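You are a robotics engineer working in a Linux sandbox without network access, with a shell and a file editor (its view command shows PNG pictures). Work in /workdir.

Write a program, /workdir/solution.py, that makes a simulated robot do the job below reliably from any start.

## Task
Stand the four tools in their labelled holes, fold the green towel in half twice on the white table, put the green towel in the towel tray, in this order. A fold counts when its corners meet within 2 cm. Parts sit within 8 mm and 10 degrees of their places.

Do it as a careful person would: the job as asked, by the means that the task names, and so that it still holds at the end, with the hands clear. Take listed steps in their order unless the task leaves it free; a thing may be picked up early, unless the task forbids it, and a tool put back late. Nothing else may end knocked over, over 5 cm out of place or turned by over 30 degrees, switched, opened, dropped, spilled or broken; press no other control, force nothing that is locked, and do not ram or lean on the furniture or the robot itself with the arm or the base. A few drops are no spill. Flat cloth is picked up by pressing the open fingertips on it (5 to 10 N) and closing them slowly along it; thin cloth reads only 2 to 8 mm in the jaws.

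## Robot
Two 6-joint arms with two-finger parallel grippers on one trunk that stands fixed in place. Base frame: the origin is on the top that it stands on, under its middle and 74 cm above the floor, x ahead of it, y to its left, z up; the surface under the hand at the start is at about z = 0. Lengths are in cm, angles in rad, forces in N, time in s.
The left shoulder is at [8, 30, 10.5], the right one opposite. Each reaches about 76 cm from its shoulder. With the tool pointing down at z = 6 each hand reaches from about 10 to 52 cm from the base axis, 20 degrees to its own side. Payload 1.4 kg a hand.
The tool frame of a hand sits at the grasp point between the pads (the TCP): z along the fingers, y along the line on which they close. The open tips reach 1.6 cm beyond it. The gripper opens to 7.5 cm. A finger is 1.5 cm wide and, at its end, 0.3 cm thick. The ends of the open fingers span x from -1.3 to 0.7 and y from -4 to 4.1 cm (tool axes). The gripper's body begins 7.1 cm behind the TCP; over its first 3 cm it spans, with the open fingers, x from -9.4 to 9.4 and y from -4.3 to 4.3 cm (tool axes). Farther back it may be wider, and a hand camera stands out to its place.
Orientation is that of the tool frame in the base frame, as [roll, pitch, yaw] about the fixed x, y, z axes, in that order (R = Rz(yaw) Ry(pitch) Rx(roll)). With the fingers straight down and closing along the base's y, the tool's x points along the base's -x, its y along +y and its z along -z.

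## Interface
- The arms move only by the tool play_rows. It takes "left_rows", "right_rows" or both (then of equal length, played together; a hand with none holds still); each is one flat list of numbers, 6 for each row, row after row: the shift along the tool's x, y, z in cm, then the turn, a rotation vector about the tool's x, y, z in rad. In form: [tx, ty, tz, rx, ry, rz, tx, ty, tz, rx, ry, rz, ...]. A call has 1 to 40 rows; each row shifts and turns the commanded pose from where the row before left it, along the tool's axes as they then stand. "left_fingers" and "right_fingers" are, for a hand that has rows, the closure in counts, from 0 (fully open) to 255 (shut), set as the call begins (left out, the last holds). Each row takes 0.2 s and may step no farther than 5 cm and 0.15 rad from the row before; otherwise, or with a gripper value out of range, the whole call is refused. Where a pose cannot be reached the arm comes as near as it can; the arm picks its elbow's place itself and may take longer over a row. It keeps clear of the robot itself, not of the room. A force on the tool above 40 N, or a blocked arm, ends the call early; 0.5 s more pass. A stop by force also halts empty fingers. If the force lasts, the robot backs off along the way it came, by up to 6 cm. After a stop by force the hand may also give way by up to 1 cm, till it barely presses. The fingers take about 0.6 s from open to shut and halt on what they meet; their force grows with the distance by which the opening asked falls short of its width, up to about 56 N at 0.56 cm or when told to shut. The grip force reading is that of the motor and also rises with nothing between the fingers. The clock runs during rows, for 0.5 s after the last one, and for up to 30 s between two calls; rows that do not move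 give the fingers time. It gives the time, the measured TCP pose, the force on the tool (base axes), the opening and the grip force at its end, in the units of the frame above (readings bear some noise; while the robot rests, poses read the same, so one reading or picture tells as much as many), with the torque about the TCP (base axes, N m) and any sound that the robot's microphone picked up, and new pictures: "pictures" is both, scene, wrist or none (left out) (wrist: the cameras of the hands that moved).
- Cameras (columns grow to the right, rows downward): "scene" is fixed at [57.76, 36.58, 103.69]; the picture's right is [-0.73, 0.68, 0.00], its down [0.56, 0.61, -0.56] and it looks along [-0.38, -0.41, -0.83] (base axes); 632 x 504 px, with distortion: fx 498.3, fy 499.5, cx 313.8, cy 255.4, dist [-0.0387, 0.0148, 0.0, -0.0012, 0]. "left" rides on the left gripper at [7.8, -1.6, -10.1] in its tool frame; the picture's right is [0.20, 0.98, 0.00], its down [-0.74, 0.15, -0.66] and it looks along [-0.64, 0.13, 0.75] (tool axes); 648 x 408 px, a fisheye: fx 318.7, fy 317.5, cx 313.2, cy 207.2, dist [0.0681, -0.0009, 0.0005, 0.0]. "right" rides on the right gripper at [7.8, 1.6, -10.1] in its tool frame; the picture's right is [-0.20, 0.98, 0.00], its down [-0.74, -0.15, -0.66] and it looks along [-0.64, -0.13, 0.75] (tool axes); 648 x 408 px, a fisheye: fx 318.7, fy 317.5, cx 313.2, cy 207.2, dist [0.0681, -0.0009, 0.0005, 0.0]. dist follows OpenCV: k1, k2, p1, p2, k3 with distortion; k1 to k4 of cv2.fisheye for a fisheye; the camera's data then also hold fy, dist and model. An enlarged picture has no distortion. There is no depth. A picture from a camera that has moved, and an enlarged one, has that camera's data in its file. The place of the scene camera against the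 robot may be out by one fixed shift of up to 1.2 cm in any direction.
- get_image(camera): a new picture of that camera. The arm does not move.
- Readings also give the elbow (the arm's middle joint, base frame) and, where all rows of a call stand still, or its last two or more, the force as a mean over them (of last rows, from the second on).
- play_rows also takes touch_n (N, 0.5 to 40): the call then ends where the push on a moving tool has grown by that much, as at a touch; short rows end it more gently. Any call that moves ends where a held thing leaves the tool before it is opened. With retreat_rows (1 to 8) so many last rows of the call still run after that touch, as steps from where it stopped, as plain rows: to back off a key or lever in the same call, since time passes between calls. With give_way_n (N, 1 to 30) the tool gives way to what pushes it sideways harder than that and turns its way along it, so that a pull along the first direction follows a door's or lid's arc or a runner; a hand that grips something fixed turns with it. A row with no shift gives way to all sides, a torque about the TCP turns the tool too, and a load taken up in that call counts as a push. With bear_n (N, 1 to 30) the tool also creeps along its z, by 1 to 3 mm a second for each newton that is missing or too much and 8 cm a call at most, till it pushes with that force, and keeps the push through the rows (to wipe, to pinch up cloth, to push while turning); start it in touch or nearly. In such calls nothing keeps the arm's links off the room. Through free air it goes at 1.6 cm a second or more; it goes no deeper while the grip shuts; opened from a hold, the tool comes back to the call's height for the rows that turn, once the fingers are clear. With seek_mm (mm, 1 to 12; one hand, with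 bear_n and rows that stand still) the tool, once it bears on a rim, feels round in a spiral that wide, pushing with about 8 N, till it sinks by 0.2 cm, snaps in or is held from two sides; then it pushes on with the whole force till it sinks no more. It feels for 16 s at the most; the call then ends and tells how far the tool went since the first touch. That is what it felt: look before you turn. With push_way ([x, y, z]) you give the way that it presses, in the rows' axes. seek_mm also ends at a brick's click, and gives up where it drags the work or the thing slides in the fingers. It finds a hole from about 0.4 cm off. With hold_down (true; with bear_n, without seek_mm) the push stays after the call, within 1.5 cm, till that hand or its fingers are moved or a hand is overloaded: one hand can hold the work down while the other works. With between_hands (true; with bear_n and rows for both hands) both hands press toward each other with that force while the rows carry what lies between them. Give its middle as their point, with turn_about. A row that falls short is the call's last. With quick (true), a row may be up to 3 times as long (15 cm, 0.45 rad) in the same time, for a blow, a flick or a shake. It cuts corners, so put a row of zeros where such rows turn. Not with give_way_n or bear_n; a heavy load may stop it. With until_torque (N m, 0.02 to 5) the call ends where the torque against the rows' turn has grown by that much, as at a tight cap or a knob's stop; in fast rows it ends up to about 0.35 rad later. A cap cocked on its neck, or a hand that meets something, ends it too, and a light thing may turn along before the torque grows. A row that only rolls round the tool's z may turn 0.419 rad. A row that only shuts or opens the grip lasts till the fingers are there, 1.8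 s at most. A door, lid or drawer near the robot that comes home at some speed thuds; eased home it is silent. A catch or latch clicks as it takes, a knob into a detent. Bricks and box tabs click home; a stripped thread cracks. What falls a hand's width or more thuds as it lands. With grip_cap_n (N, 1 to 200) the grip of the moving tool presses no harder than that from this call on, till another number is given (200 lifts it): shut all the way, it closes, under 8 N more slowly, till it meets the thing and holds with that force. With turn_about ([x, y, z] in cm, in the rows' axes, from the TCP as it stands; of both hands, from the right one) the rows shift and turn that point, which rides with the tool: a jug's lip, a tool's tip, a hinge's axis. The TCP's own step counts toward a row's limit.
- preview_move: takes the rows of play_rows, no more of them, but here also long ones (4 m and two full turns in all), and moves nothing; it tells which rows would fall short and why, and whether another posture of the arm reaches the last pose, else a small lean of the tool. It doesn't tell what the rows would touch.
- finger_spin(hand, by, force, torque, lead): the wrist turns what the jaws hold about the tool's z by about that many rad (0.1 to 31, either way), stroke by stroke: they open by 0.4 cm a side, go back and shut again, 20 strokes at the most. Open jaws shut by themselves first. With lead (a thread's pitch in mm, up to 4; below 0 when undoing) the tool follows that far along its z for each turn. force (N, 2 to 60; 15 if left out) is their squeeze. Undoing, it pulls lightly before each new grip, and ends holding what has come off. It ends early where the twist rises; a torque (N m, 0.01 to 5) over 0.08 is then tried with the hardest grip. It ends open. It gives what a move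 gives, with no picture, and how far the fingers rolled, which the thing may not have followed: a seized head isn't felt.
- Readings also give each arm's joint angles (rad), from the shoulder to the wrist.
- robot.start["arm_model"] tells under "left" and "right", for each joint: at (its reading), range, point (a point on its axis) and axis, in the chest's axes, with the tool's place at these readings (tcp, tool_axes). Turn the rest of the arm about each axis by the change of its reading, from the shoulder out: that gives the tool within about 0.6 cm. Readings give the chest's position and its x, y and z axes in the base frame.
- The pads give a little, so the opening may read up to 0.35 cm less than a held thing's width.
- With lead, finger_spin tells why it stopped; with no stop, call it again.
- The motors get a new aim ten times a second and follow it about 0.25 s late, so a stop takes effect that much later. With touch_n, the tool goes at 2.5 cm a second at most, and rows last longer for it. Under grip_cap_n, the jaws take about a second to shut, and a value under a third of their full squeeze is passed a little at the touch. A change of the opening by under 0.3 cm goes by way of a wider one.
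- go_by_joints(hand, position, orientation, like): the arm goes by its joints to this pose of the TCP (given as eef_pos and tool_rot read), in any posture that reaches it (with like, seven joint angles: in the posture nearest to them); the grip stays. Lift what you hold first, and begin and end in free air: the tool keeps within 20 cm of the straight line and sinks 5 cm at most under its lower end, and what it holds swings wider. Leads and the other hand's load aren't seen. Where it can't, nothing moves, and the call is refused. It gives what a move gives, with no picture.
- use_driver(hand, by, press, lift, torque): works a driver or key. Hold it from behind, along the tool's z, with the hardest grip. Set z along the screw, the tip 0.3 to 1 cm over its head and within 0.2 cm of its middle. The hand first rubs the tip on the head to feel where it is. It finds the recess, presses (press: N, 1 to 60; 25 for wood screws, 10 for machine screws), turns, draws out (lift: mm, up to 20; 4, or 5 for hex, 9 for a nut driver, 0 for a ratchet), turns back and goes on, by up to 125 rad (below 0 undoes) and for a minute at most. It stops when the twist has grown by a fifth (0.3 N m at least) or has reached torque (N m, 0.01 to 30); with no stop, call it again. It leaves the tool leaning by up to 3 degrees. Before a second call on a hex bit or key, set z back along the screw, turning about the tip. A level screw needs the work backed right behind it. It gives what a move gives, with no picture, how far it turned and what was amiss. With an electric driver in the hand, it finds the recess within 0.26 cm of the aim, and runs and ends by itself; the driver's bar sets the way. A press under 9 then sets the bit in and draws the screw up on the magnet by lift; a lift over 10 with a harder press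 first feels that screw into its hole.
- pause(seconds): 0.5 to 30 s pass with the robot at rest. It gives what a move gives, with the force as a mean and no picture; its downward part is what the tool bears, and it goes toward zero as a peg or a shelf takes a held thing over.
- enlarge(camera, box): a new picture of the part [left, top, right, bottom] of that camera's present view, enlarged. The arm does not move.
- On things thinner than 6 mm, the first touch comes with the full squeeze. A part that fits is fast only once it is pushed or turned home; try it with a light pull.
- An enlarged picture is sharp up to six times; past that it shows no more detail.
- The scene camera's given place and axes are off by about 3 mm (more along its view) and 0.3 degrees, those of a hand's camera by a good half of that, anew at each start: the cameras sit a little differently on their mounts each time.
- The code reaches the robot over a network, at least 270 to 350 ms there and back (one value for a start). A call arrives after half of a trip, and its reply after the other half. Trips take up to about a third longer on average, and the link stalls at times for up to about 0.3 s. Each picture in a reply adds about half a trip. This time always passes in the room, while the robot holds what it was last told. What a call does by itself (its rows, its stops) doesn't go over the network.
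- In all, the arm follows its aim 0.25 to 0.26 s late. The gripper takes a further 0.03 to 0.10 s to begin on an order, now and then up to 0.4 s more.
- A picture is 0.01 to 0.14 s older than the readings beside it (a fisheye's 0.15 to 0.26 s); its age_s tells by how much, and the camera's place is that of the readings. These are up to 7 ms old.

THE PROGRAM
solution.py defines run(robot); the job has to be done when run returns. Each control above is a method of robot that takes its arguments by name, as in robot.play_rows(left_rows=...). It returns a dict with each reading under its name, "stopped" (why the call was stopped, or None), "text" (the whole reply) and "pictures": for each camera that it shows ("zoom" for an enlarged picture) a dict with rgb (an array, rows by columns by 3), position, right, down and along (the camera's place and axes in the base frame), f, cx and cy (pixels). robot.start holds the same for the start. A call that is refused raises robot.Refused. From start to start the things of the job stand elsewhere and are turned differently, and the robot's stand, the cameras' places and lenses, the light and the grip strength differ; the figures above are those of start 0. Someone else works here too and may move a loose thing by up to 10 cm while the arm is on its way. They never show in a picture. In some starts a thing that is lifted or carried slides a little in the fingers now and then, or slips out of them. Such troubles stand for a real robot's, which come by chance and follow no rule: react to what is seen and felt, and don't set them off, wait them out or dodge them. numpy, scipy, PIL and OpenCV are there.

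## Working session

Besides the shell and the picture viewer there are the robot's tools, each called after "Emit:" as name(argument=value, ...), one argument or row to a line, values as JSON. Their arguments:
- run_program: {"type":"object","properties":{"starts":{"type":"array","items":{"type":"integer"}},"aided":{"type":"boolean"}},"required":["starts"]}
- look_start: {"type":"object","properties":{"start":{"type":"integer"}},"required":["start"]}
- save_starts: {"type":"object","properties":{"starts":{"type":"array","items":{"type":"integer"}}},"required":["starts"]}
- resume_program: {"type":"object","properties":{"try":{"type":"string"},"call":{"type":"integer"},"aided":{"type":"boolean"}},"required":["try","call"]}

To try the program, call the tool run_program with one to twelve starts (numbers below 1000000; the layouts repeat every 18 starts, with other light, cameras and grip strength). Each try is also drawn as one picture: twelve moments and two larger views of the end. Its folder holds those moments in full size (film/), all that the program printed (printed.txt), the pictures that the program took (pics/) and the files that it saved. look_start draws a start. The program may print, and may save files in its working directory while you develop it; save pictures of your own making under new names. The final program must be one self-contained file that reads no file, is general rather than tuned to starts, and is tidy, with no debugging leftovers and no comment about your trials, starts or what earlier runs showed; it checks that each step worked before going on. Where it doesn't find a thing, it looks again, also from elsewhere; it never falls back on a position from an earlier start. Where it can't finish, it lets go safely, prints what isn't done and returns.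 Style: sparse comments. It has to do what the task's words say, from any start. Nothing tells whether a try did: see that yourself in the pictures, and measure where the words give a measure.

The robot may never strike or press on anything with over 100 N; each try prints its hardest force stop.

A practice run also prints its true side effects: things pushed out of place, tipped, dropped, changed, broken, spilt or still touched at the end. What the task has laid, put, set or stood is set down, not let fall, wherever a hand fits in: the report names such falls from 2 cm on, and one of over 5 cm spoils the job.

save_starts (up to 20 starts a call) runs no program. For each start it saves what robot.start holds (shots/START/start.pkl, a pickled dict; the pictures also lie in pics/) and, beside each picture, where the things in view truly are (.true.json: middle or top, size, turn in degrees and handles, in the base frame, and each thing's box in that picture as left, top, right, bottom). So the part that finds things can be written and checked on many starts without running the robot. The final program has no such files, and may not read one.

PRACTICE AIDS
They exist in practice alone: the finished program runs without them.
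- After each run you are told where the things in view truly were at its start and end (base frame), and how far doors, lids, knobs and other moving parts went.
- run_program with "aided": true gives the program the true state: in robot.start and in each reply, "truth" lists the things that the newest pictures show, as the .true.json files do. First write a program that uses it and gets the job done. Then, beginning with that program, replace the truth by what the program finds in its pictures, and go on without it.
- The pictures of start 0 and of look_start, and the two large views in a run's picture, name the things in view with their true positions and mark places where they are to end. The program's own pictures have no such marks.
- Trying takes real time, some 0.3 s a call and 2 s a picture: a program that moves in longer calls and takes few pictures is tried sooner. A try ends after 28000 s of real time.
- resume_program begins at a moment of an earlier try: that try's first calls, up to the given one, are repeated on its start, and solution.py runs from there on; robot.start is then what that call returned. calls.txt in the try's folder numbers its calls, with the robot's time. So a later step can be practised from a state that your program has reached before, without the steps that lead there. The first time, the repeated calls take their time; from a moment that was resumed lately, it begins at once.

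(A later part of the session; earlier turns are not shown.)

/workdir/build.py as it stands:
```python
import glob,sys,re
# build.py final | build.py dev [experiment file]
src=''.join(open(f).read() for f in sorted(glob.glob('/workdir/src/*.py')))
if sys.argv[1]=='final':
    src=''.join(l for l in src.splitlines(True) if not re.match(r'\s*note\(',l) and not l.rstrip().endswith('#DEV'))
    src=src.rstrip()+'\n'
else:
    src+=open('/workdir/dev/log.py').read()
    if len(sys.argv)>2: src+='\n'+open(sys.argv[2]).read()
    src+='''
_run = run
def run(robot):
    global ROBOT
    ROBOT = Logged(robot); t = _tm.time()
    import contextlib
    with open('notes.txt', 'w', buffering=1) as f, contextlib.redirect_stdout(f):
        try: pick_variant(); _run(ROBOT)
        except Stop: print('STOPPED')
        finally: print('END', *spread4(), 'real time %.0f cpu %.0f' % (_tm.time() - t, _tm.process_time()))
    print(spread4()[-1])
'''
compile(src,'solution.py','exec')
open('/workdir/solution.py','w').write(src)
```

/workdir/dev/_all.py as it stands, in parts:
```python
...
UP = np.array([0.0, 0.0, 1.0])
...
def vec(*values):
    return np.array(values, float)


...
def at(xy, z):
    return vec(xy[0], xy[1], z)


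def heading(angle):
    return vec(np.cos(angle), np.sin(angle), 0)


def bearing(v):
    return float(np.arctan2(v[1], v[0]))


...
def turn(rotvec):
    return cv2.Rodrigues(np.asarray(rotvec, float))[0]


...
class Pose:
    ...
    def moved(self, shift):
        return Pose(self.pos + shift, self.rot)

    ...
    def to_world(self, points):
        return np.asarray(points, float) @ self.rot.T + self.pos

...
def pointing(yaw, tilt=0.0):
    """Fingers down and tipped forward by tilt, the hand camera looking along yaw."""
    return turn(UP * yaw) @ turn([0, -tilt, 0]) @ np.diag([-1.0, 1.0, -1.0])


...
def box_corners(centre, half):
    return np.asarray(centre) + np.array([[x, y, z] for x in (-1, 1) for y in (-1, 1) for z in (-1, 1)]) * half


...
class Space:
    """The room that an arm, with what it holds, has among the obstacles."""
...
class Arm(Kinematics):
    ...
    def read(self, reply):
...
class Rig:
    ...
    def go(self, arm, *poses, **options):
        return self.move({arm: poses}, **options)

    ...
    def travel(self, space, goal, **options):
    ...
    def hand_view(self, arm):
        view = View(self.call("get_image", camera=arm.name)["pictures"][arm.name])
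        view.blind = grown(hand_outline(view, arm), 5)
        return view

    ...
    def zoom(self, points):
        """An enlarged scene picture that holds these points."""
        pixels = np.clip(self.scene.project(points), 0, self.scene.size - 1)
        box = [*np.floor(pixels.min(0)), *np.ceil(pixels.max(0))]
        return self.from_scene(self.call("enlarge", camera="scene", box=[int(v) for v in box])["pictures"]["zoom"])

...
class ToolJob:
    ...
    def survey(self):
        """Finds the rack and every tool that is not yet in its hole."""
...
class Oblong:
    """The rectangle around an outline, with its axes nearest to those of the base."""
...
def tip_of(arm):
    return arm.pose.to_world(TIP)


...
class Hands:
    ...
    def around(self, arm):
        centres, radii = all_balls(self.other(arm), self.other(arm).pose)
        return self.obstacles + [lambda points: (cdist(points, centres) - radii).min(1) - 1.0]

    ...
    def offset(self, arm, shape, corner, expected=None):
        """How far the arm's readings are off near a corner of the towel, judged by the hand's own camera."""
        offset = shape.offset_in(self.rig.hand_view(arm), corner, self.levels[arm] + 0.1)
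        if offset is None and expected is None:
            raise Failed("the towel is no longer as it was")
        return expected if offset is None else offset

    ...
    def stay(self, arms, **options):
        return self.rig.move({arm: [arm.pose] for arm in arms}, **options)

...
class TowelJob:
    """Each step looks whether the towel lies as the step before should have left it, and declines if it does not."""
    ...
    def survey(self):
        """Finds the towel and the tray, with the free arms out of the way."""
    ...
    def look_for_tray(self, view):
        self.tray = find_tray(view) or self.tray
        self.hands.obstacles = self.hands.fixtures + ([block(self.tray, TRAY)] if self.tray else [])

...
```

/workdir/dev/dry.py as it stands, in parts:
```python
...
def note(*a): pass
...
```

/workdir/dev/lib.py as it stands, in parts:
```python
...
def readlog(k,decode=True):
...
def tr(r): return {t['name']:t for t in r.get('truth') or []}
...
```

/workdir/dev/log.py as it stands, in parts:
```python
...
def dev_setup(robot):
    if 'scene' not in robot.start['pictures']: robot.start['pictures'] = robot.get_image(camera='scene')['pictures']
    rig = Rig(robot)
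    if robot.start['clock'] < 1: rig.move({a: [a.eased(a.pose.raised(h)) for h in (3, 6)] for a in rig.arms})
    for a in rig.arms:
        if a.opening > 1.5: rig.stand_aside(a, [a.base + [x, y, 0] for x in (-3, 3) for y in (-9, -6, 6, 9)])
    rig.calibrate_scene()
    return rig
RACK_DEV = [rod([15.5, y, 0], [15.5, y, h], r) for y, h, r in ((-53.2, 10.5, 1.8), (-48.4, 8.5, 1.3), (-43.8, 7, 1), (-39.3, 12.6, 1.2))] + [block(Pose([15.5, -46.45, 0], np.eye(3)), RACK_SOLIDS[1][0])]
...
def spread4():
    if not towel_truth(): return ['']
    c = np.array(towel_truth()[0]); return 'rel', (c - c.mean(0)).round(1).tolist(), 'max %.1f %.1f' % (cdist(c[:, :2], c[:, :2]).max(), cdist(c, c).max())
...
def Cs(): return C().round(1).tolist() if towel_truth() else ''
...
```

View /workdir/v/m.png

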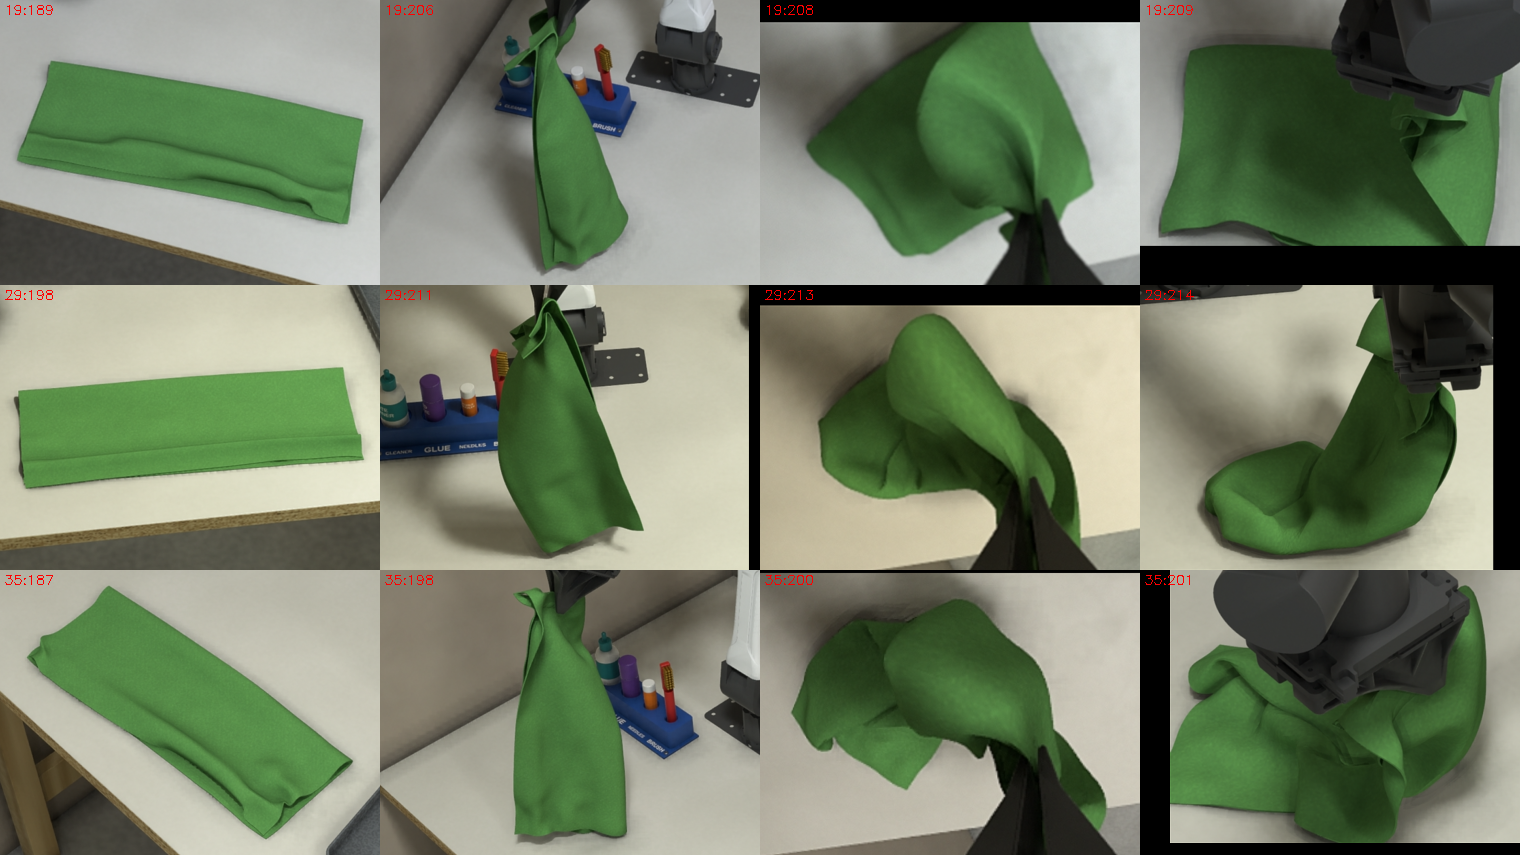

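```bash
cd /workdir && cat src/20_arm.py src/24_room.py src/55_tray.py && cat dev/lib.py dev/dry.py
```

```text
class Pose:
    def __init__(self, pos, rot):
        self.pos, self.rot = np.array(pos, float), np.array(rot, float)

    def moved(self, shift):
        return Pose(self.pos + shift, self.rot)

    def raised(self, height):
        return self.moved(UP * height)

    def turned(self, rotation, about):
        return Pose(about + rotation @ (self.pos - about), rotation @ self.rot)

    def to_world(self, points):
        return np.asarray(points, float) @ self.rot.T + self.pos

    def to_local(self, points):
        return (np.asarray(points, float) - self.pos) @ self.rot

    def toward(self, other, part):
        swing = turn(part * rotvec(self.rot.T @ other.rot))
        return Pose(self.pos + part * (other.pos - self.pos), self.rot @ swing)

    def angle_to(self, other):
        return float(np.arccos(np.clip((np.sum(self.rot * other.rot) - 1) / 2, -1, 1)))


def pointing(yaw, tilt=0.0):
    """Fingers down and tipped forward by tilt, the hand camera looking along yaw."""
    return turn(UP * yaw) @ turn([0, -tilt, 0]) @ np.diag([-1.0, 1.0, -1.0])


class Kinematics:
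    """Joints: base yaw, shoulder, elbow and wrist pitch, wrist yaw, roll."""

    UPPER_ARM, FOREARM, FOREARM_BEND, WRIST = 26.4, np.hypot(24.5, 6.0), np.arctan2(6.0, 24.5), 7.4
    SHOULDER, STRAIGHTEST_ELBOW, STIFFNESS = vec(2.0, 10.5), -0.8, 8000.0
    WRIST_TO_TCP = vec(4.4, 0.0, 16.63)
    LEVEL_TOOL = np.array([[0.0, 0, 1], [0, 1, 0], [-1, 0, 0]])
    USED = [0, 1, 3, 4, 5, 6]
    ZERO = vec(0, 0, np.pi / 2, 0, np.pi / 2, 0)

    def __init__(self, model):
        self.base = at(model["point"][0], 0.0)
        side = np.sign(model["axis"][0][2])
        self.sign = vec(side, 1, 1, 1, side, side)
        self.low, self.high = np.sort([self.from_reading(end) for end in np.transpose(model["range"])], 0)
        self.low[2] = max(self.low[2], self.STRAIGHTEST_ELBOW)

    def from_reading(self, angles):
        return (np.asarray(angles, float)[self.USED] - self.ZERO) * self.sign

    def chain(self, q):
        """Shoulder, elbow, wrist pitch joint and wrist centre."""
        slopes = [np.pi / 2 - q[1], self.FOREARM_BEND - q[1] - q[2], -q[1] - q[2] - q[3]]
        links = vec(self.UPPER_ARM, self.FOREARM, self.WRIST)[:, None] * np.c_[np.cos(slopes), np.sin(slopes)]
        plane = np.cumsum(np.vstack([self.SHOULDER, links]), 0)
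        return self.base + plane[:, :1] * heading(q[0]) + plane[:, 1:] * UP

    def forward(self, q):
        rot = turn(UP * q[0]) @ turn([0, sum(q[1:4]), 0]) @ turn(-UP * q[4]) @ turn([q[5], 0, 0]) @ self.LEVEL_TOOL
        return Pose(self.chain(q)[-1] + rot @ self.WRIST_TO_TCP, rot)

    def inverse(self, pose):
        wrist = pose.pos - pose.rot @ self.WRIST_TO_TCP - self.base
        yaw = bearing(wrist)
        m = turn(-UP * yaw) @ pose.rot @ self.LEVEL_TOOL.T
        pitch = np.arctan2(-m[2, 0], m[0, 0])
        reach = vec(norm(wrist[:2]), wrist[2]) - self.SHOULDER - self.WRIST * vec(np.cos(pitch), -np.sin(pitch))
        a, b, c = self.UPPER_ARM, self.FOREARM, norm(reach)
        if not 3 < c < a + b:
            return None
        shoulder = np.pi / 2 - bearing(reach) - np.arccos((a * a + c * c - b * b) / (2 * a * c))
        elbow = np.pi / 2 + self.FOREARM_BEND - np.arccos((a * a + b * b - c * c) / (2 * a * b))
        return vec(yaw, shoulder, elbow, pitch - shoulder - elbow, -np.arcsin(np.clip(m[1, 0], -1, 1)),
                   np.arctan2(-m[1, 2], m[1, 1]))

    def margin(self, pose):
        """Radians left to the nearest joint limit; below zero the pose is out of reach."""
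        q = self.inverse(pose)
        return -1.0 if q is None else float(min((q - self.low).min(), (self.high - q).min()))

    def eased(self, pose, spare=0.05, pivot=(0, 0, 0), level=(0, 0, 0)):
        """The pose, tipped outward just enough to be within reach and little along the direction to be kept level."""
        outward = heading(bearing(pose.to_world(-self.WRIST_TO_TCP) - self.base))
        axis = unit(np.cross(outward - 0.6 * (outward @ level) * np.asarray(level), UP))
        for angle in np.arange(0, 1.9, 0.035):
            tipped = pose.turned(turn(axis * angle), pose.to_world(pivot))
            if self.margin(tipped) >= spare:
                return tipped
        return None

    def braced(self, pose, force):
        """What to command so that the soft shoulder and elbow hold the pose while it presses down with this force."""
        q = self.inverse(pose)
        levers = (pose.pos - self.chain(q)[:2]) @ heading(q[0])
        return self.forward(q + np.r_[0, force * levers / self.STIFFNESS, 0, 0, 0])

    def sweep(self, start, goal):
        """Poses along the straight way of the joints, both ends included."""
        count = int(max(norm(goal.pos - start.pos) / 2.0, start.angle_to(goal) / 0.1)) + 2
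        return [self.forward(q) for q in np.linspace(self.inverse(start), self.inverse(goal), count)]


FULL_OPENING = 7.5
TABLE_LOW, TABLE_HIGH = vec(-19, -63.5), vec(50, 35.5)
# Finger plate outline in the tool frame: x, z and thickness.
FINGER = np.array([[0.6, 1.6, 0.3], [-0.9, 1.6, 0.3], [-2.4, 0, 0.6], [-4.2, -2, 1.2], [-6.6, -4, 1.9],
                   [-9.5, -5.3, 2.4], [-9.5, -6.8, 2.4], [0.7, -6.8, 2.4], [0.7, -5.3, 2.4], [0.6, -0.5, 0.7]])
PALM = box_corners([-4.4, 0, -7.3], [5.1, 4.3, 1.1])


def finger_points(opening, side, plate=FINGER):
    x, z, thickness = plate.T
    return np.vstack([np.c_[x, side * (opening / 2 + outer * thickness), z] for outer in (0, 1)])


def hand_balls(arm, opening):
    """Centres and radii of balls that outline the hand, in the tool frame."""
    rim = np.vstack([np.linspace(a, b, 4)[1:] for a, b in zip(FINGER, np.roll(FINGER, 1, 0))])
    plate = np.vstack([rim, [[-1, -1, 0.9], [-1.5, -3, 1.6], [-3.5, -3.5, 1.8], [-2, -5, 2.3], [-5, -5, 2.3]]])
    palm = np.array([[x, y, -7.3] for x in np.linspace(-8.4, -0.4, 5) for y in np.linspace(-3.2, 3.2, 4)])
    camera = vec(8.6, 1.7 * arm.sign[0], -10.7)
    parts = [(finger_points(opening, 1, plate), 0), (finger_points(opening, -1, plate), 0), (palm, 1.1),
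             (np.linspace([-4.4, 0, -10], [-4.4, 0, -17], 3), 3.5), (np.linspace([-1, 0, -11.8], camera, 6), 0.6),
             (camera[None], 1.9)]
    return np.vstack([p for p, _ in parts]), np.concatenate([np.full(len(p), r) for p, r in parts])


def link_balls(arm, joints):
    shoulder, elbow, pitch, wrist = arm.chain(joints)
    motor = wrist + 5.8 * turn(UP * joints[0]) @ turn([0, sum(joints[1:4]), 0]) @ UP
    centres = np.vstack([np.linspace(shoulder, elbow, 6), np.linspace(elbow, pitch, 6)[1:], wrist, motor])
    return centres, vec(4.5, 4, 4, 4, 4, 5.5, 5.5, 5, 4, 4, 4.3, 3.8, 4.5)


def all_balls(arm, pose):
    hand, links = hand_balls(arm, arm.opening), link_balls(arm, arm.inverse(pose))
    return np.vstack([pose.to_world(hand[0]), links[0]]), np.r_[hand[1], links[1]]


def from_segment(points, a, b):
    along = np.clip((points - a) @ (b - a) / max((b - a) @ (b - a), 1e-9), 0, 1)
    return np.linalg.norm(points - a - along[..., None] * (b - a), axis=-1)


def rod(a, b, radius):
    return lambda points: from_segment(points, np.asarray(a, float), np.asarray(b, float)) - radius


def block(pose, corners):
    middle, half = corners.mean(0), np.ptp(corners, axis=0) / 2

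    def distance(points):
        out = abs(pose.to_local(points) - middle) - half
        return np.linalg.norm(np.maximum(out, 0), axis=-1) + np.minimum(out.max(-1), 0)
    return distance


def walls(points):
    return (points[..., :2] - TABLE_LOW).min(-1) + 0.5


def on_table(points, margin=0.0):
    return np.all((points[..., :2] > TABLE_LOW + margin) & (points[..., :2] < TABLE_HIGH - margin), -1)


class Space:
    """The room that an arm, with what it holds, has among the obstacles."""

    def __init__(self, arm, obstacles=(), opening=FULL_OPENING, load=None):
        self.arm = arm
        self.obstacles = [walls, rod([0, 0, 0], [0, 0, 90], 3.0), rod([0, 0, 0], [0, 0, 5], 5.0), *obstacles]
        self.centres, self.radii = hand_balls(arm, opening)
        self.bulky = self.centres[:, 2] < -3
        if load is not None:
            self.centres, self.radii = np.vstack([self.centres, load[0]]), np.r_[self.radii, load[1]]
            self.bulky = np.r_[self.bulky, np.zeros(len(load[1]), bool)]

    def room(self, pose):
        arm = self.arm
        if arm.margin(pose) < 0:
            return -9.0
        hand, joints = pose.to_world(self.centres), arm.inverse(pose)
        links, radii = link_balls(arm, joints)
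        points = np.vstack([hand, links])
        outside = np.min([obstacle(points) for obstacle in self.obstacles], 0) - np.r_[self.radii, radii]
        own = np.minimum(rod(arm.base, arm.base + 10 * UP, 5.0)(hand), rod(*arm.chain(joints)[:2], 5.3)(hand))
        return float(min(outside.min(), 2 * (own - self.radii).min(), (hand[:, 2] - self.radii)[self.bulky].min()))

    def route(self, goal, wanted=2.0):
        """Up, across by the joints and down again, no higher or wider than needed."""
        arm, best = self.arm, (-9.0, None)
        start = arm.forward(np.clip(arm.joints, arm.low + 0.002, arm.high - 0.002))
        ends = [(end, max(self.room(end), 0.3)) for end in (start, goal)]

        def spare(pose):
            needs = [room + 0.15 * norm((pose.pos - end.pos)[:2]) for end, room in ends]
            return self.room(pose) - min(wanted, *needs)

        def column(end):
            poses = [end] + [arm.eased(end.raised(height)) for height in range(3, 22, 3)]
            return list(takewhile(lambda pose: pose is end or pose is not None and spare(pose) > -0.3, poses))

        rise, fall = column(start), column(goal)
        for up, down, out in sorted(product(range(len(rise)), range(len(fall)), (0, 2, 4, -2)), key=norm):
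            middle = (arm.inverse(rise[up]) + arm.inverse(fall[down])) / 2
            via = arm.forward(middle + 0.1 * out * vec(0, 1, -1, 0, 0, 0))
            if spare(via) < best[0]:
                continue
            across = arm.sweep(rise[up], via)[1:] + arm.sweep(via, fall[down])[1:-1]
            least = min(map(spare, across))
            if least > best[0] + 0.1:
                best = least, rise[1:up + 1] + across + fall[down::-1]
            if least > -0.1:
                break
        note("route", up, down, out, best[0]) if best[0] < -0.1 else 0
        if best[1] is None or min(map(self.room, best[1][1:-1]), default=1) < min(0.1, self.room(start)):
            raise Failed(f"no clear way for the {arm.name} hand")
        return best[1]


# Tray frame: on the table under its middle, x along its length.
TRAY_HALF, TRAY_HEIGHT, TRAY_FLOOR = vec(13.0, 10.7), 2.5, 0.4
TRAY = box_corners([0, 0, TRAY_HEIGHT / 2], at(TRAY_HALF, TRAY_HEIGHT / 2))
QUADRANTS = np.array([[1, 1, 0], [-1, 1, 0], [-1, -1, 0], [1, -1, 0]])


def tray_contrast(view, shade, middles, yaw, gap):
    """How much darker it is inside the tray's outline than outside, for each place of its middle."""
    corners = (QUADRANTS * at(TRAY_HALF, 0)) @ turn(UP * yaw).T
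    sides = []
    for a, b in zip(corners, np.roll(corners, 1, 0)):
        edge, outward = middles[:, None] + np.linspace(a, b, 14)[2:-2], unit(a + b)
        edge[..., 2] = TRAY_HEIGHT * ((view.pos - edge) @ outward < 0)
        steps = sample(shade, view.project(edge + gap * outward)) - sample(shade, view.project(edge - gap * outward))
        sides.append(np.nan_to_num(np.tanh(steps / 0.8) * view.shows(view.project(edge), 8)).mean(1))
    return np.mean(sides, 0)


def find_tray(view):
    shade = np.log(cv2.GaussianBlur(view.rgb.mean(2).astype(np.float32), (0, 0), 0.7) + 6)
    shade[view.blind | grown(colour_mask(view, "green"), 2)] = np.nan
    middles, yaws = Map(TABLE_LOW + 9, TABLE_HIGH - 6, 1.2).points(), np.arange(0, np.pi, 0.08)
    for gap in (1.0, 0.5, 0.3):
        scores = np.array([tray_contrast(view, shade, middles, yaw, gap) for yaw in yaws])
        turned, placed = np.unravel_index(np.argmax(scores), scores.shape)
        middle, yaw = middles[placed], yaws[turned]
        middles, yaws = Map(middle - gap, middle + gap, gap / 5).points(), yaw + gap * np.linspace(-0.08, 0.08, 9)
    return Pose(middle, turn(UP * wrap(yaw, np.pi))) if scores.max() > 0.38 else None


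import glob,pickle,json,os,sys
_src=''.join(open(f).read() for f in sorted(glob.glob('/workdir/src/*.py')))
exec(compile(_src,'/workdir/dev/_all.py','exec'))
open('/workdir/dev/_all.py','w').write(_src)
np.set_printoptions(precision=2,suppress=True,linewidth=200)
def load(s): return pickle.load(open(f'/workdir/shots/{s}/start.pkl','rb'))
def truth(s,cam='scene'): return {t['name']:t for t in json.load(open(f'/workdir/shots/{s}/pics/000_{cam}.true.json'))['things']}
def pic(path):
    d=json.load(open(path[:-4]+'.json')); d['rgb']=cv2.imread(path)[:,:,::-1].copy(); return d
def save(name,rgb): cv2.imwrite('/workdir/v/'+name+'.png',rgb[:,:,::-1] if rgb.ndim==3 else rgb)
def tile(ims,cols):
    ims=[i if i.ndim==3 else np.dstack([i]*3) for i in ims]
    h=max(i.shape[0] for i in ims); w=max(i.shape[1] for i in ims)
    ims=[cv2.copyMakeBorder(i,0,h-i.shape[0],0,w-i.shape[1],0) for i in ims]
    while len(ims)%cols: ims.append(np.zeros_like(ims[0]))
    return np.vstack([np.hstack(ims[i:i+cols]) for i in range(0,len(ims),cols)])
def poly(im,px,col=(255,0,0),closed=True,th=1):
    cv2.polylines(im,[np.round(np.clip(px,-3000,3000)*16).astype(np.int32)],closed,col,th,cv2.LINE_AA,4)
def note(*a): print(*a)
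def rundir(k): return glob.glob('/workdir/runs/%03d_*'%k)[0] if isinstance(k,int) else '/workdir/runs/%03d_start%d'%k
def readlog(k,decode=True):
    out=[]
    with open(rundir(k)+'/log.pkl','rb') as f:
        while True:
            try: e=pickle.load(f)
            except Exception: break
            if decode:
                for p in e[3]['pictures'].values(): p['rgb']=cv2.imdecode(p['rgb'],1)
            out.append(e)
    return out
def tr(r): return {t['name']:t for t in r.get('truth') or []}
def label(im,s): cv2.putText(im,str(s),(4,16),0,0.55,(255,0,0),2); return im
def hview(L,n,side='right'):
    v=View(L[n][3]['pictures'][side]); m=n
    while side+'_eef_pos' not in L[m][3]: m-=1
    arm=Arm(side,L[0][3]); arm.read(L[m][3]); o=arm.opening
    v.blind=grown(np.any([v.covered_by(arm.pose.to_world(p)) for p in [finger_points(o,1),finger_points(o,-1),PALM]],0),5)
    return v,arm
def crop(v,pts,draw,scale=3,pad=25,mask=None):
    px=v.project(pts); lo=np.maximum(px.min(0)-pad,0).astype(int); hi=np.minimum(px.max(0)+pad,v.size).astype(int)
    im=v.rgb[lo[1]:hi[1],lo[0]:hi[0]]; im=np.clip(im*(190/np.percentile(v.rgb,90)),0,255).astype(np.uint8)
    im=cv2.resize(im,None,fx=scale,fy=scale,interpolation=cv2.INTER_CUBIC)
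    if mask is not None:
        m=cv2.resize(mask[lo[1]:hi[1],lo[0]:hi[0]].astype(np.uint8),None,fx=scale,fy=scale,interpolation=cv2.INTER_NEAREST)
        cv2.drawContours(im,cv2.findContours(m,cv2.RETR_LIST,cv2.CHAIN_APPROX_NONE)[0],-1,(0,255,0),1)
    for p in draw: poly(im,(cv2.convexHull(v.project(p).astype(np.float32))[:,0]-lo+0.5)*scale-0.5,(0,0,255))
    return im
class Fake:
    """kinematics only"""
    def __init__(s,d):
        s.start=d; s.arms={n:Arm(n,d) for n in ('left','right')}; s.rows=0; s.worst=9
    def get_image(s,camera): return {'pictures':s.start['pictures']}
    def play_rows(s,**k):
        r={'stopped':None}
        for n,a in s.arms.items():
            for row in np.reshape(k.get(n+'_rows',[]),(-1,6)):
                a.pose=Pose(a.pose.to_world(row[:3]),a.pose.rot@turn(row[3:])); s.rows+=1; s.worst=min(s.worst,a.margin(a.pose))
            if n+'_fingers' in k: a.opening=7.5*(1-k[n+'_fingers']/255)
            q=np.zeros(7); q[a.USED]=a.inverse(a.pose)*a.sign+a.ZERO
            r.update({n+'_eef_pos':a.pose.pos,n+'_tool_rot':Rotation.from_matrix(a.pose.rot).as_euler('xyz'),n+'_joint angles':q,n+'_ft_force':[0,0,0],n+'_torque':[0,0,0],n+'_gripper_width':a.opening})
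        return r
VERBOSE = False
exec(open('/workdir/dev/lib.py').read())
exec(open('/workdir/dev/log.py').read().replace("_note = note","_note = lambda *a: None"))
def rect(c,size,ang=0):
    l=Pose(c,turn(UP*ang)).to_local(TABLE.points()); return Shape(rig.scene,(abs(l[:,:2])<np.array(size)/2).all(1).reshape(TABLE.xy.shape[:2]))
EMPTY=-1
def note(*a): pass
for s in map(int,sys.argv[1:]):
    d=load(s); F=Fake(d); rig=Rig(F); J=TowelJob(rig); H=J.hands; H.fixtures=RACK_DEV; t=truth(s)["tray"]; J.tray=Pose(at(t["top"],0),turn(UP*wrap(np.radians(t["yaw"]-90),np.pi))); J.look_for_tray(rig.scene)
    H.check_hold=lambda:0; H.offset=lambda *a: np.zeros(3)
    L,R=rig.arms
    def aside():
        for a in rig.arms: rig.stand_aside(a,WORK_AREA,H.around(a),always=True)
    class V: pass
    def hv(a):
        v=V(); v.pos=a.pose.to_world([7.8,-1.6,-10.1]); return v
    rig.hand_view=hv
    lowest_ray=lambda v:(T-v.pos)/norm((T-v.pos)[:2])
    def attempt(name,f):
        aside(); F.worst=9; F.rows=0
        try: r=f()
        except Failed as e: r=e; H.let_go()
        print(s,name,r,round(F.worst,2),F.rows,end=' | ')
    for off in ([(-8,-3,-45),(7,3,-46),(-3,7,-47),(0,-3,-28)] if s==int(sys.argv[1]) else []):
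        T=HOIST+off; attempt('diag',lambda:J.lay_by_diagonal(rect([27,-10,0],[12,20])))
    J.tries=[1]*6
    J.close_up=lambda sp: rect([30,-16,0],[28,39],0.03)
    attempt('once',lambda:J.fold_once(rect([30,-17,0],[22,39],0.3)))
    ft=find_towel; find_towel=lambda v: rect([33,-18,0],[14.6,24],0.05)
    attempt('twice',lambda:J.fold_twice(rect([37,-16,0],[14.6,39.5],0.03))); find_towel=ft
    attempt('put',lambda:J.put_away(rect([33,-20,0],[15,20],0.05))); print()
```

```bash
cd /workdir && cat dev/e25.py; echo ------; cat dev/e24.py; echo -----; sed -n 192,202p runs/050_start29/calls.txt | cut -c1-200; cat dev/ed.py; for s in 19 23 24 28 29 32 35; do grep "strip?" runs/050_start$s/notes.txt | head -1 | cut -c1-200;  grep -B1 "== fold_twice" runs/050_start$s/notes.txt | head -1 | cut -c1-300; done
```

```text
VERBOSE = True; MAX_HUNTS = 0
def run(robot):
    rig = dev_setup(robot)
    job = TowelJob(rig); job.fixtures = RACK_DEV; job.stage = 3
    try:
        for _ in range(3): job.advance(job.survey())
    except Stop: pass
------
def run(robot):
    rig = dev_setup(robot); L, R = rig.arms
    job = TowelJob(rig, RACK_DEV); H = job.hands; H.obstacles = RACK_DEV
    def pic(): rig.zoom(box_corners(at(tip_of(R), tip_of(R)[2] / 2), [9, 11, tip_of(R)[2] / 2 + 2]))
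    p = Pinch(vec(28.7, 1.5, 0), 0.1, 5.6); H.yaws[R] = p.yaw
    rig.travel(Space(R, RACK_DEV), reaching(R, p.point + 5 * UP, p.yaw), jaws=p.jaws)
    H.gather({R: hand_at(p.point + 1.2 * UP, p.yaw)}); note(Cs()); rig.hand_view(R)
    a, b = at(tip_of(R), 0), vec(30.7, -32.5, 0)
    H.carry({R: [a + 0.1 * (b - a) + 7 * UP, a + 0.5 * (b - a) + 15 * UP]}); pic(); note(Cs())
    H.carry({R: [a + 0.93 * (b - a) + 3.5 * UP]}, leans={R: 0.7}); pic(); note(Cs())
    H.carry({R: [b + 2 * UP, b + 1.2 * UP]}, step=0.6); pic(); rig.hand_view(R); note(Cs())
    H.release(3.0); note('laid', Cs(), *spread4())
    s = job.survey()
-----
192 397.7 s play_rows
193 398.1 s get_image
194 398.6 s get_image
195 403.9 s play_rows
196 408.5 s play_rows
197 408.9 s get_image
198 410.9 s enlarge
199 414.4 s play_rows
200 414.7 s get_image
201 416.3 s play_rows
202 417.4 s play_rows
def sub(f,*pairs):
    p='/workdir/src/'+f; s=open(p).read()
    for a,b in zip(pairs[::2],pairs[1::2]):
        assert s.count(a)==1,(s.count(a),a)
        s=s.replace(a,b)
    open(p,'w').write(s)
def setdef(f,name,new):
    """replace a function or method by name"""
    import re
    p='/workdir/src/'+f; L=open(p).read().split('\n')
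    idx=[i for i,l in enumerate(L) if re.match(r'\s*(def|class) '+name+r'\b',l)]; assert len(idx)==1,(name,idx)
    i=idx[0]; ind=len(L[i])-len(L[i].lstrip()); j=i+1
    while j<len(L) and (not L[j].strip() or len(L[j])-len(L[j].lstrip())>ind): j+=1
    while not L[j-1].strip(): j-=1
    if not new.strip():
        while not L[i-1].strip() and i>0: i-=1
    L[i:j]=new.strip('\n').split('\n') if new.strip() else []
    open(p,'w').write('\n'.join(L))
[189 406s] strip? [14.97 40.17  0.  ] 0.968 (([-0.3,  0.7, -0.1]), ([ 0.5, -0.2, -0.2]), ([  1.8, -38.4,   0.2]), 'max 39.4 39.4')
[189 406s] 582 [([31.1, -36.7], 84), ([45.3, -35.2], 95), ([42.7, 3.7], 98), ([29.3, 3.3], 95)] ([[43.1, 3.2, 0.2], [42.8, 3.9, 0.1], [45.4, -35.4, 0.2], [44.9, -35.2, 0.4]], 0.49, 2.5)
[269 561s] strip? [15.2  39.41  0.  ] 0.963 (([-1.3,  1.1,  0. ]), ([-0.4, -1.6,  0.3]), ([  1. , -36.7,   0.4]), 'max 39.4 39.5')
[269 561s] 577 [([29.0, -36.9], 91), ([42.8, -36.5], 107), ([42.4, 1.4], 100), ([28.2, 2.0], 88)] ([[42.6, 1.6, 0.1], [41.3, 2.7, 0.1], [43.2, -36.7, 0.8], [43.6, -35.1, 0.5]], 0.5, 3.0)
[212 434s] strip? [14.95 40.77  0.  ] 0.959 (([-0.9, -0.7,  0.2]), ([ 1.4,  1.2, -0.3]), ([  1.5, -39.2,   1. ]), 'max 39.2 39.2')
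[212 434s] 584 [([30.5, -30.4], 95), ([43.0, -29.7], 120), ([41.5, 9.0], 115), ([27.1, 9.5], 89)] ([[41.6, 9.3, 0.1], [40.7, 8.6, 0.3], [44.5, -28.7, 0.8], [43.1, -29.9, 1.1]], 0.5, 1.9)
[235 500s] strip? [15.38 40.73  0.  ] 0.972 (([ 1.2,  0.7, -0.3]), ([ 1.2,  0. , -0.4]), ([-3. , 39.5,  0.1]), 'max 39.6 39.6')
[235 500s] 609 [([31.1, -36.2], 96), ([46.0, -34.7], 100), ([42.9, 3.6], 106), ([28.1, 3.8], 83)] ([[44.6, -35.5, 0.4], [45.8, -34.8, 0.1], [42.8, 4.0, 0.1], [41.6, 4.0, 0.5]], 0.52, 1.6)
[198 408s] strip? [14.91 40.04  0.  ] 0.981 (([-0.6, -0.2,  0. ]), ([ 0.2,  0.2, -0.2]), ([ 0.4, 39.3,  0.2]), 'max 39.7 39.7')
[198 408s] 586 [([29.3, -33.7], 95), ([43.9, -33.9], 98), ([44.5, 5.0], 101), ([30.4, 5.8], 88)] ([[43.9, -34.2, 0.1], [43.3, -34.4, 0.1], [44.5, 5.3, 0.1], [44.3, 5.1, 0.3]], 0.48, 1.7)
[295 615s] strip? [14.96 40.04  0.  ] 0.98 (([ 0.5,  1.2, -0.1]), ([1., 0., 0.]), ([  1.4, -38.1,   0. ]), 'max 39.3 39.3')
[295 615s] 587 [([30.3, -35.9], 92), ([44.7, -34.8], 98), ([42.7, 4.2], 89), ([28.4, 3.8], 88)] ([[42.5, 3.2, 0.6], [43.0, 4.4, 0.5], [44.9, -34.9, 0.6], [43.9, -34.9, 0.6]], 0.51, 2.6)
[187 391s] strip? [14.9 40.8  0. ] 0.941 (([ 0. ,  0.4, -0.2]), ([ 0.2, -0.3, -0.2]), ([  2.1, -38.2,   0. ]), 'max 39.0 39.0')
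[187 391s] 572 [([31.5, -37.3], 77), ([45.3, -34.9], 118), ([43.1, 3.7], 96), ([30.0, 3.4], 94)] ([[43.1, 3.3, 0.3], [43.1, 3.7, 0.1], [45.4, -35.2, 0.1], [45.2, -34.9, 0.3]], 0.48, 2.6)
```

```bash
cd /workdir && cat > dev/x.py <<'EOF'
VERBOSE = True
def resume_job(robot):
    rig = dev_setup(robot); job = TowelJob(rig); job.hands.fixtures = RACK_DEV; job.look_for_tray(rig.scene)
    return job
def pic(rig, arm, what, half=9):
    t = tip_of(arm)
    rig.zoom(box_corners(at(t, t[2] / 2), [half, half, t[2] / 2 + 2])); rig.hand_view(arm)
    note(what, t, arm.opening, arm.force, Cs())
def leaning(point, yaw, lean, jaws):
    """lower fingertip at point; positive lean tips the fingers to the left of yaw"""
    rot = turn(lean * heading(yaw)) @ pointing(yaw)
    return Pose(point - rot @ vec(0, -np.sign(lean) * (jaws / 2 + 0.3) * (jaws > 0), 1.6), rot)
EOF
cat dev/x.py > dev/e27.py; cat >> dev/e27.py <<'EOF'
def run(robot):
    job = resume_job(robot); rig, H = job.rig, job.hands; L, R = rig.arms
    shape = job.survey(); strip = Oblong(shape)
    end = shape.end(strip.pose.pos, -strip.leftward); yaw = bearing(end.rot[:, 0]); way = end.rot[:, 1]
    note('end', end.pos, yaw)
    p = end.to_world([-10.3, 0, 0]); jaws = 2.6; H.yaws[R] = yaw
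    aim = leaning(p, yaw, 1.08, jaws)
    rig.travel(Space(R, H.around(R), R.opening), aim.moved(3 * UP - 3 * way), jaws=jaws, rest=1)
    off = H.offset(R, shape, end.to_world([-13, 1, 0]), np.zeros(3)); aim = aim.moved(off)
    rig.go(R, aim.moved(1.2 * UP - 2 * way), step=1.0)
    down = dict(bear_n=3, push_way=np.round(-UP @ aim.rot, 4).tolist())
    H.stay([R], rest=7, **down); pic(rig, R, 'down')
    for d in (3, 2, 2.3):
        rig.go(R, R.pose.moved(d * way), step=0.5, **down); pic(rig, R, 'in')
    H.stay([R], jaws=0, grip_cap_n=7, rest=6); H.stay([R], jaws=0, grip_cap_n=200); pic(rig, R, 'shut')
    a = at(tip_of(R), 0); b = a + (39.4 - 10.6) * way
    def pose(u, h, lean): return leaning(a + u * (b - a) + h * UP, yaw, lean, 0)
    rig.go(R, pose(.05, 3, 1.0), pose(.25, 8.5, .55), step=1.5); pic(rig, R, 'up', 12)
    rig.go(R, pose(.5, 12.5, 0), step=1.5); pic(rig, R, 'top', 12)
    rig.go(R, pose(.75, 8.5, -.55), pose(.92, 4, -.8), step=1.5); pic(rig, R, 'over', 12)
    rig.go(R, pose(1, 1.8, -.8), step=.7); pic(rig, R, 'low', 12)
    H.stay([R], jaws=1.5, rest=2)
    rig.go(R, R.pose.moved(7 * way + 1.5 * UP), step=.7); pic(rig, R, 'out', 12)
    note(*spread4())
    job.survey()
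EOF
python3 build.py dev dev/e27.py
```

```text
(no output)
```

Emit:
resume_program(
  try="050_start29",
  call=196,
  aided=true,
)

```text
start 29: the program crashed; ended at 425 s after 8 calls; force stops 0; side effects: none; picture: runs/051_start29/film.png
truly, at the start (base frame, cm): plate cleaner bottle middle [26.9, -33.2, 5.8], turned 92.0 degrees; bed glue tube middle [44.4, -32.7, 4.6], turned 79.0 degrees; nozzle needle tube middle [27.9, -41.3, 3.7], turned 116.0 degrees; nozzle brush middle [40.1, -43.4, 1.0], turned -89.0 degrees; green towel middle [26.6, -9.2, 1.6], its own corners [[21.3, -13.7, 0.1], [30.3, -19.5, 1.0], [28.5, 3.7, 0.1], [23.9, 1.1, 0.1]], 24% lying open; white table top [15.5, -14.0, 0.0], turned -90.0 degrees; tray top [27.2, 22.0, 0.4], turned 96.0 degrees; towel tray middle [27.2, 22.0, 1.3], turned 96.0 degrees; red motor plug middle [35.3, 43.8, 0.6], turned -180.0 degrees; blue motor plug middle [40.0, 48.8, 0.6], turned -180.0 degrees; green motor plug middle [25.9, 44.8, 0.6], turned -180.0 degrees; yellow motor plug middle [30.6, 49.8, 0.6], turned -180.0 degrees
truly, at the end (base frame, cm): bed glue tube middle [15.6, -48.3, 5.0], turned 18.0 degrees; nozzle needle tube middle [15.6, -43.8, 4.1], turned 76.0 degrees; nozzle brush middle [15.6, -39.4, 6.9], turned -17.0 degrees; green towel middle [37.4, -14.5, 0.3], its own corners [[43.9, -34.2, 0.1], [43.3, -34.4, 0.1], [44.5, 5.3, 0.1], [44.3, 5.1, 0.3]], 48% lying open; white table top [15.5, -14.0, 0.0], turned -90.0 degrees; tray top [27.2, 22.0, 0.4], turned 96.0 degrees; towel tray middle [27.2, 22.0, 1.3], turned 96.0 degrees; green motor plug middle [25.9, 44.8, 0.6], turned -180.0 degrees; red motor plug middle [35.3, 43.8, 0.6], turned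 -180.0 degrees; yellow motor plug middle [30.6, 49.8, 0.6], turned -180.0 degrees; blue motor plug middle [40.0, 48.8, 0.6], turned -180.0 degrees; wiring chart middle [-3.4, 66.0, 13.3], turned 90.0 degrees
Traceback (most recent call last):
  File "solution.py", line 2014, in run
    try: pick_variant(); _run(ROBOT)
                         ~~~~^^^^^^^
  File "solution.py", line 1989, in run
    rig.travel(Space(R, H.around(R), R.opening), aim.moved(3 * UP - 3 * way), jaws=jaws, rest=1)
    ~~~~~~~~~~^^^^^^^^^^^^^^^^^^^^^^^^^^^^^^^^^^^^^^^^^^^^^^^^^^^^^^^^^^^^^^^^^^^^^^^^^^^^^^^^^^
  File "solution.py", line 589, in travel
    raise Failed(f"the {space.arm.name} hand did not arrive")
<run_path>.Failed: the right hand did not arrive
```

```bash
cd /workdir; cat runs/051_start29/notes.txt | cut -c1-900; python3 - <<'EOF'
exec(open('dev/lib.py').read())
L=readlog(51,False)
a=Arm('right',L[0][3]); print(a.low,a.high)
for e in L[-2:]:
    a.read(e[3]); print(a.joints,a.pose.pos); print(e[3]['text'][:700])
EOF
```

```text
VARIANT {}
[3 412s] scene shift [ 0.41  0.36 -0.1 ] [True, True]
[6 417s] end [ 44.23 -34.42   0.  ] 0.007
   ! 7 None ['right hand out of reach, approached as far as the arm can: row 13 (row 13: joint 4 at its end (1 is at the shoulder); short by 0.5 cm and 0.087 rad)']
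   ! 8 None ['right hand out of reach, approached as far as the arm can: row 4 (row 4: joint 4 at its end (1 is at the shoulder); short by 0.7 cm and 0.105 rad)']
END rel [[-0.1, -19.7, -0.1], [-0.7, -19.8, -0.1], [0.5, 19.8, -0.1], [0.3, 19.6, 0.1]] max 39.7 39.7 real time 13 cpu 4
[-2.58 -1.54 -0.8  -1.54 -1.54 -2.06] [3.02 2.06 1.48 1.54 1.54 2.06]
[-0.61  0.57 -0.    1.52 -0.8  -0.97] [ 33.77 -38.05   7.03]
clock: 422.7
left_eef_pos: [20.98, 29.83, 18.07]
left_tool_rot: [3.133, 0.328, 3.12]
left_ft_force: [0.4, -0.5, 0.2]
left_torque: [-0.01, 0.0, 0.0]
left_gripper_width: 3.25
left_finger_force: 0.1
left_joint angles: [0.021, -0.56, 0.0, 1.99, 1.382, 1.581, 0.002]
left_elbow: [-6.1, 30.38, 32.67]
right_eef_pos: [33.77, -38.05, 7.03]
right_tool_rot: [2.246, 0.239, -3.115]
right_ft_force: [-1.1, 1.2, 0.8]
right_torque: [-0.01, -0.03, 0.03]
right_gripper_width: 2.54
right_finger_force: 0.1
right_joint angles: [-0.613, 0.572, 0.0, 1.566, 1.52, 0.773, -0.974]
right_elbow: [19.19, -39.59, 32.47]
right hand out of reach, approached as far as the arm can: row 13 (row 13: joint 4 at its end (1 is at the
[-0.61  0.56 -0.01  1.52 -0.8  -0.98] [ 33.94 -38.17   7.35]
clock: 424.5
left_eef_pos: [20.98, 29.84, 18.07]
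left_tool_rot: [3.133, 0.328, 3.12]
left_ft_force: [0.5, -0.6, -0.3]
left_torque: [-0.02, 0.0, 0.04]
left_gripper_width: 3.25
left_finger_force: 0.1
left_joint angles: [0.021, -0.56, 0.0, 1.99, 1.382, 1.581, 0.002]
left_elbow: [-6.1, 30.38, 32.67]
right_eef_pos: [33.94, -38.17, 7.35]
right_tool_rot: [2.251, 0.26, -3.116]
right_ft_force: [-2.8, 2.8, 0.1]
right_torque: [-0.02, -0.05, -0.01]
right_gripper_width: 2.54
right_finger_force: 0.0
right_joint angles: [-0.614, 0.564, 0.0, 1.56, 1.52, 0.766, -0.983]
right_elbow: [18.94, -39.1, 32.7]
right hand out of reach, approached as far as the arm can: row 4 (row 4: joint 4 at its end (1 is at the sh
```

```bash
cd /workdir && cat runs/045_*/printed.txt | grep -v "^ *$" | cut -c1-250 | tail -14; ls -d runs/045_*; python3 - <<'EOF'
exec(open('dev/lib.py').read())
L=readlog(45,False); print([(e[0],list(e[3]['pictures'])) for e in L if e[3]['pictures']]); print(tr(L[1][3])['green towel']['own_corners'])
EOF
```

```text
[3 692s] scene shift [ 0.32 -0.03  0.32] [True, True]
[10 712s] shut [('right', 0.84, ([-0.3 , -0.55,  0.39]))]
[11 713s] gripped [0.35]
[12 714s] [[36.9, -35.5, 0.1], [36.4, -34.6, 0.1], [32.5, 2.5, 1.4], [33.7, 2.0, 3.3]]
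[15 718s] [[36.9, -35.5, 0.1], [36.4, -34.6, 0.1], [33.6, -14.1, 15.6], [34.6, -14.5, 17.4]]
[17 722s] [[36.9, -35.5, 0.1], [36.4, -34.6, 0.1], [34.6, -29.5, 4.5], [36.3, -30.9, 5.6]]
[20 724s] [[37.0, -35.5, 0.1], [36.4, -34.6, 0.1], [34.9, -31.3, 2.7], [36.6, -32.9, 3.7]]
[22 729s] laid [[37.1, -35.6, 0.2], [36.4, -34.7, 0.1], [34.7, -35.1, 1.6], [37.0, -34.9, 1.0]] rel [[0.8, -0.5, -0.5], [0.1, 0.4, -0.6], [-1.6, -0.0, 0.9], [0.7, 0.2, 0.3]] max 2.5 2.8
[24 732s] tray [29.9 16.   0. ] 177.617 0.729
real time 121 cpu 3
runs/045_start4
[(0, ['zoom']), (1, ['scene']), (3, ['scene']), (13, ['right']), (15, ['zoom']), (17, ['zoom']), (19, ['zoom']), (20, ['right']), (24, ['scene']), (25, ['zoom'])]
[[36.9, -36.9, 0.1], [36.2, -36.0, 0.1], [33.7, 3.2, 0.1], [34.5, 2.0, 0.7]]
```

```bash
cd /workdir && python3 dev/lm.py 4 380 45_4 13 15 17 19 20 25 $(for s in 19 24 30; do n=$(grep -m1 "== put_away" runs/049_start$s/notes.txt | sed 's/\[\([0-9]*\) .*/\1/'); m=$(grep -m1 "== fold_twice" runs/049_start$s/notes.txt | sed 's/\[\([0-9]*\) .*/\1/'); echo 49_$s $m $n; done); for s in 19 24 30; do awk '/== fold_twice/{f=1} f' runs/049_start$s/notes.txt | grep -v match | cut -c1-200 | head -8; done
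```

```text
[263 545s] == fold_twice [1, 2, 2, 1, 0, 0]
[263 545s]   crease 25 [14.58 14.43 14.48 14.58 14.53 14.53 14.58 14.48 14.43]
[263 545s] strip? [14.92 40.06  0.  ] 0.988 [14.54 14.47] (([-1.2, -0.4,  0.2]), ([-1.3,  0. ,  0.2]), ([ -1.4, -39.6,   0.1]), 'max 39.7 39.7')
[273 568s] shut [('right', 1.27, ([-0.13, -0.12]), (-0.198), (0.0))]
[275 571s] gripped [0.56] [[45.5, 3.8, 0.1], [44.3, 3.3, 0.3], [42.7, -32.2, 2.8], [42.2, -34.4, 1.2]]
[277 574s] far end [45.17  3.88 30.15  4.16] [[45.5, 3.8, 0.1], [44.3, 3.3, 0.3], [42.9, -18.2, 17.0], [42.8, -20.6, 15.5]]
[283 582s]   crease 25 [19.32 19.12 19.17 19.22 19.17 19.07 19.07 19.12 19.02]
[283 582s] crease [19.26 19.03] [([39.47,  0.68,  1.9 ])] [[45.4, 4.3, 0.1], [44.5, 4.0, 0.3], [44.0, 0.1, 3.7], [44.0, -2.5, 2.5]]
[255 503s] == fold_twice [1, 3, 1, 1, 0, 0]
[255 503s]   crease 25 [14.3  14.3  14.15 14.1  14.1  14.15 14.3  14.5  14.5 ]
[255 503s] strip? [15.07 39.95  0.  ] 0.978 [14.11 14.45] (([ 1.5, -0.1, -0.8]), ([-0.3, -0.1, -0.2]), ([-2. , 39. , -0.6]), 'max 39.3 39.3')
[265 525s] shut [('right', 1.27, ([-0.18, -0.13]), (-0.218), (0.0))]
[267 528s] gripped [0.33] [[44.2, -33.1, 1.2], [43.3, -34.1, 0.9], [41.9, 2.7, 0.1], [42.2, 2.7, 0.3]]
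[269 531s] far end [41.78  3.14 27.14  1.67] [[42.7, -19.3, 15.4], [41.7, -20.4, 15.1], [41.9, 2.7, 0.1], [42.1, 2.6, 0.3]]
[275 538s]   crease 25 [18.86 19.01 19.21 19.31 19.36 19.46 19.56 19.71 19.11]
[275 538s] crease [18.9  19.76] [([37.17, -0.34,  1.86])] [[42.2, -1.4, 2.3], [41.1, -2.8, 2.4], [41.3, 4.0, 0.1], [41.4, 4.1, 0.3]]
[248 501s] == fold_twice [1, 3, 1, 1, 0, 0]
[248 501s]   crease 25 [14.17 14.17 14.42 14.47 14.47 14.52 14.52 14.37 14.42]
[248 501s] strip? [15.1  40.24  0.  ] 0.976 [14.21 14.52] (([ 1.4, -0.3, -0.2]), ([ 0.4, -0.3, -0.2]), ([-1.3, 38.8,  0. ]), 'max 39.2 39.2')
[261 527s] shut [('right', 1.27, ([-0.12, -0.18]), (-0.139), (0.008))]
[263 530s] gripped [0.62] [[43.5, -34.5, 2.7], [43.5, -36.6, 1.2], [42.9, 1.7, 0.1], [42.5, 2.0, 0.3]]
[265 533s] far end [43.15  1.69 28.3   1.12] [[42.9, -20.5, 16.4], [42.8, -22.7, 15.2], [43.0, 1.2, 0.1], [42.6, 1.5, 0.3]]
[271 541s]   crease 25 [19.33 19.48 19.58 19.53 19.67 19.63 19.63 19.73 19.68]
[271 541s] crease [19.39 19.77] [([38.08, -2.56,  1.98])] [[42.4, -3.1, 3.5], [42.8, -4.9, 2.2], [43.1, 1.9, 0.1], [42.8, 2.3, 0.3]]
```

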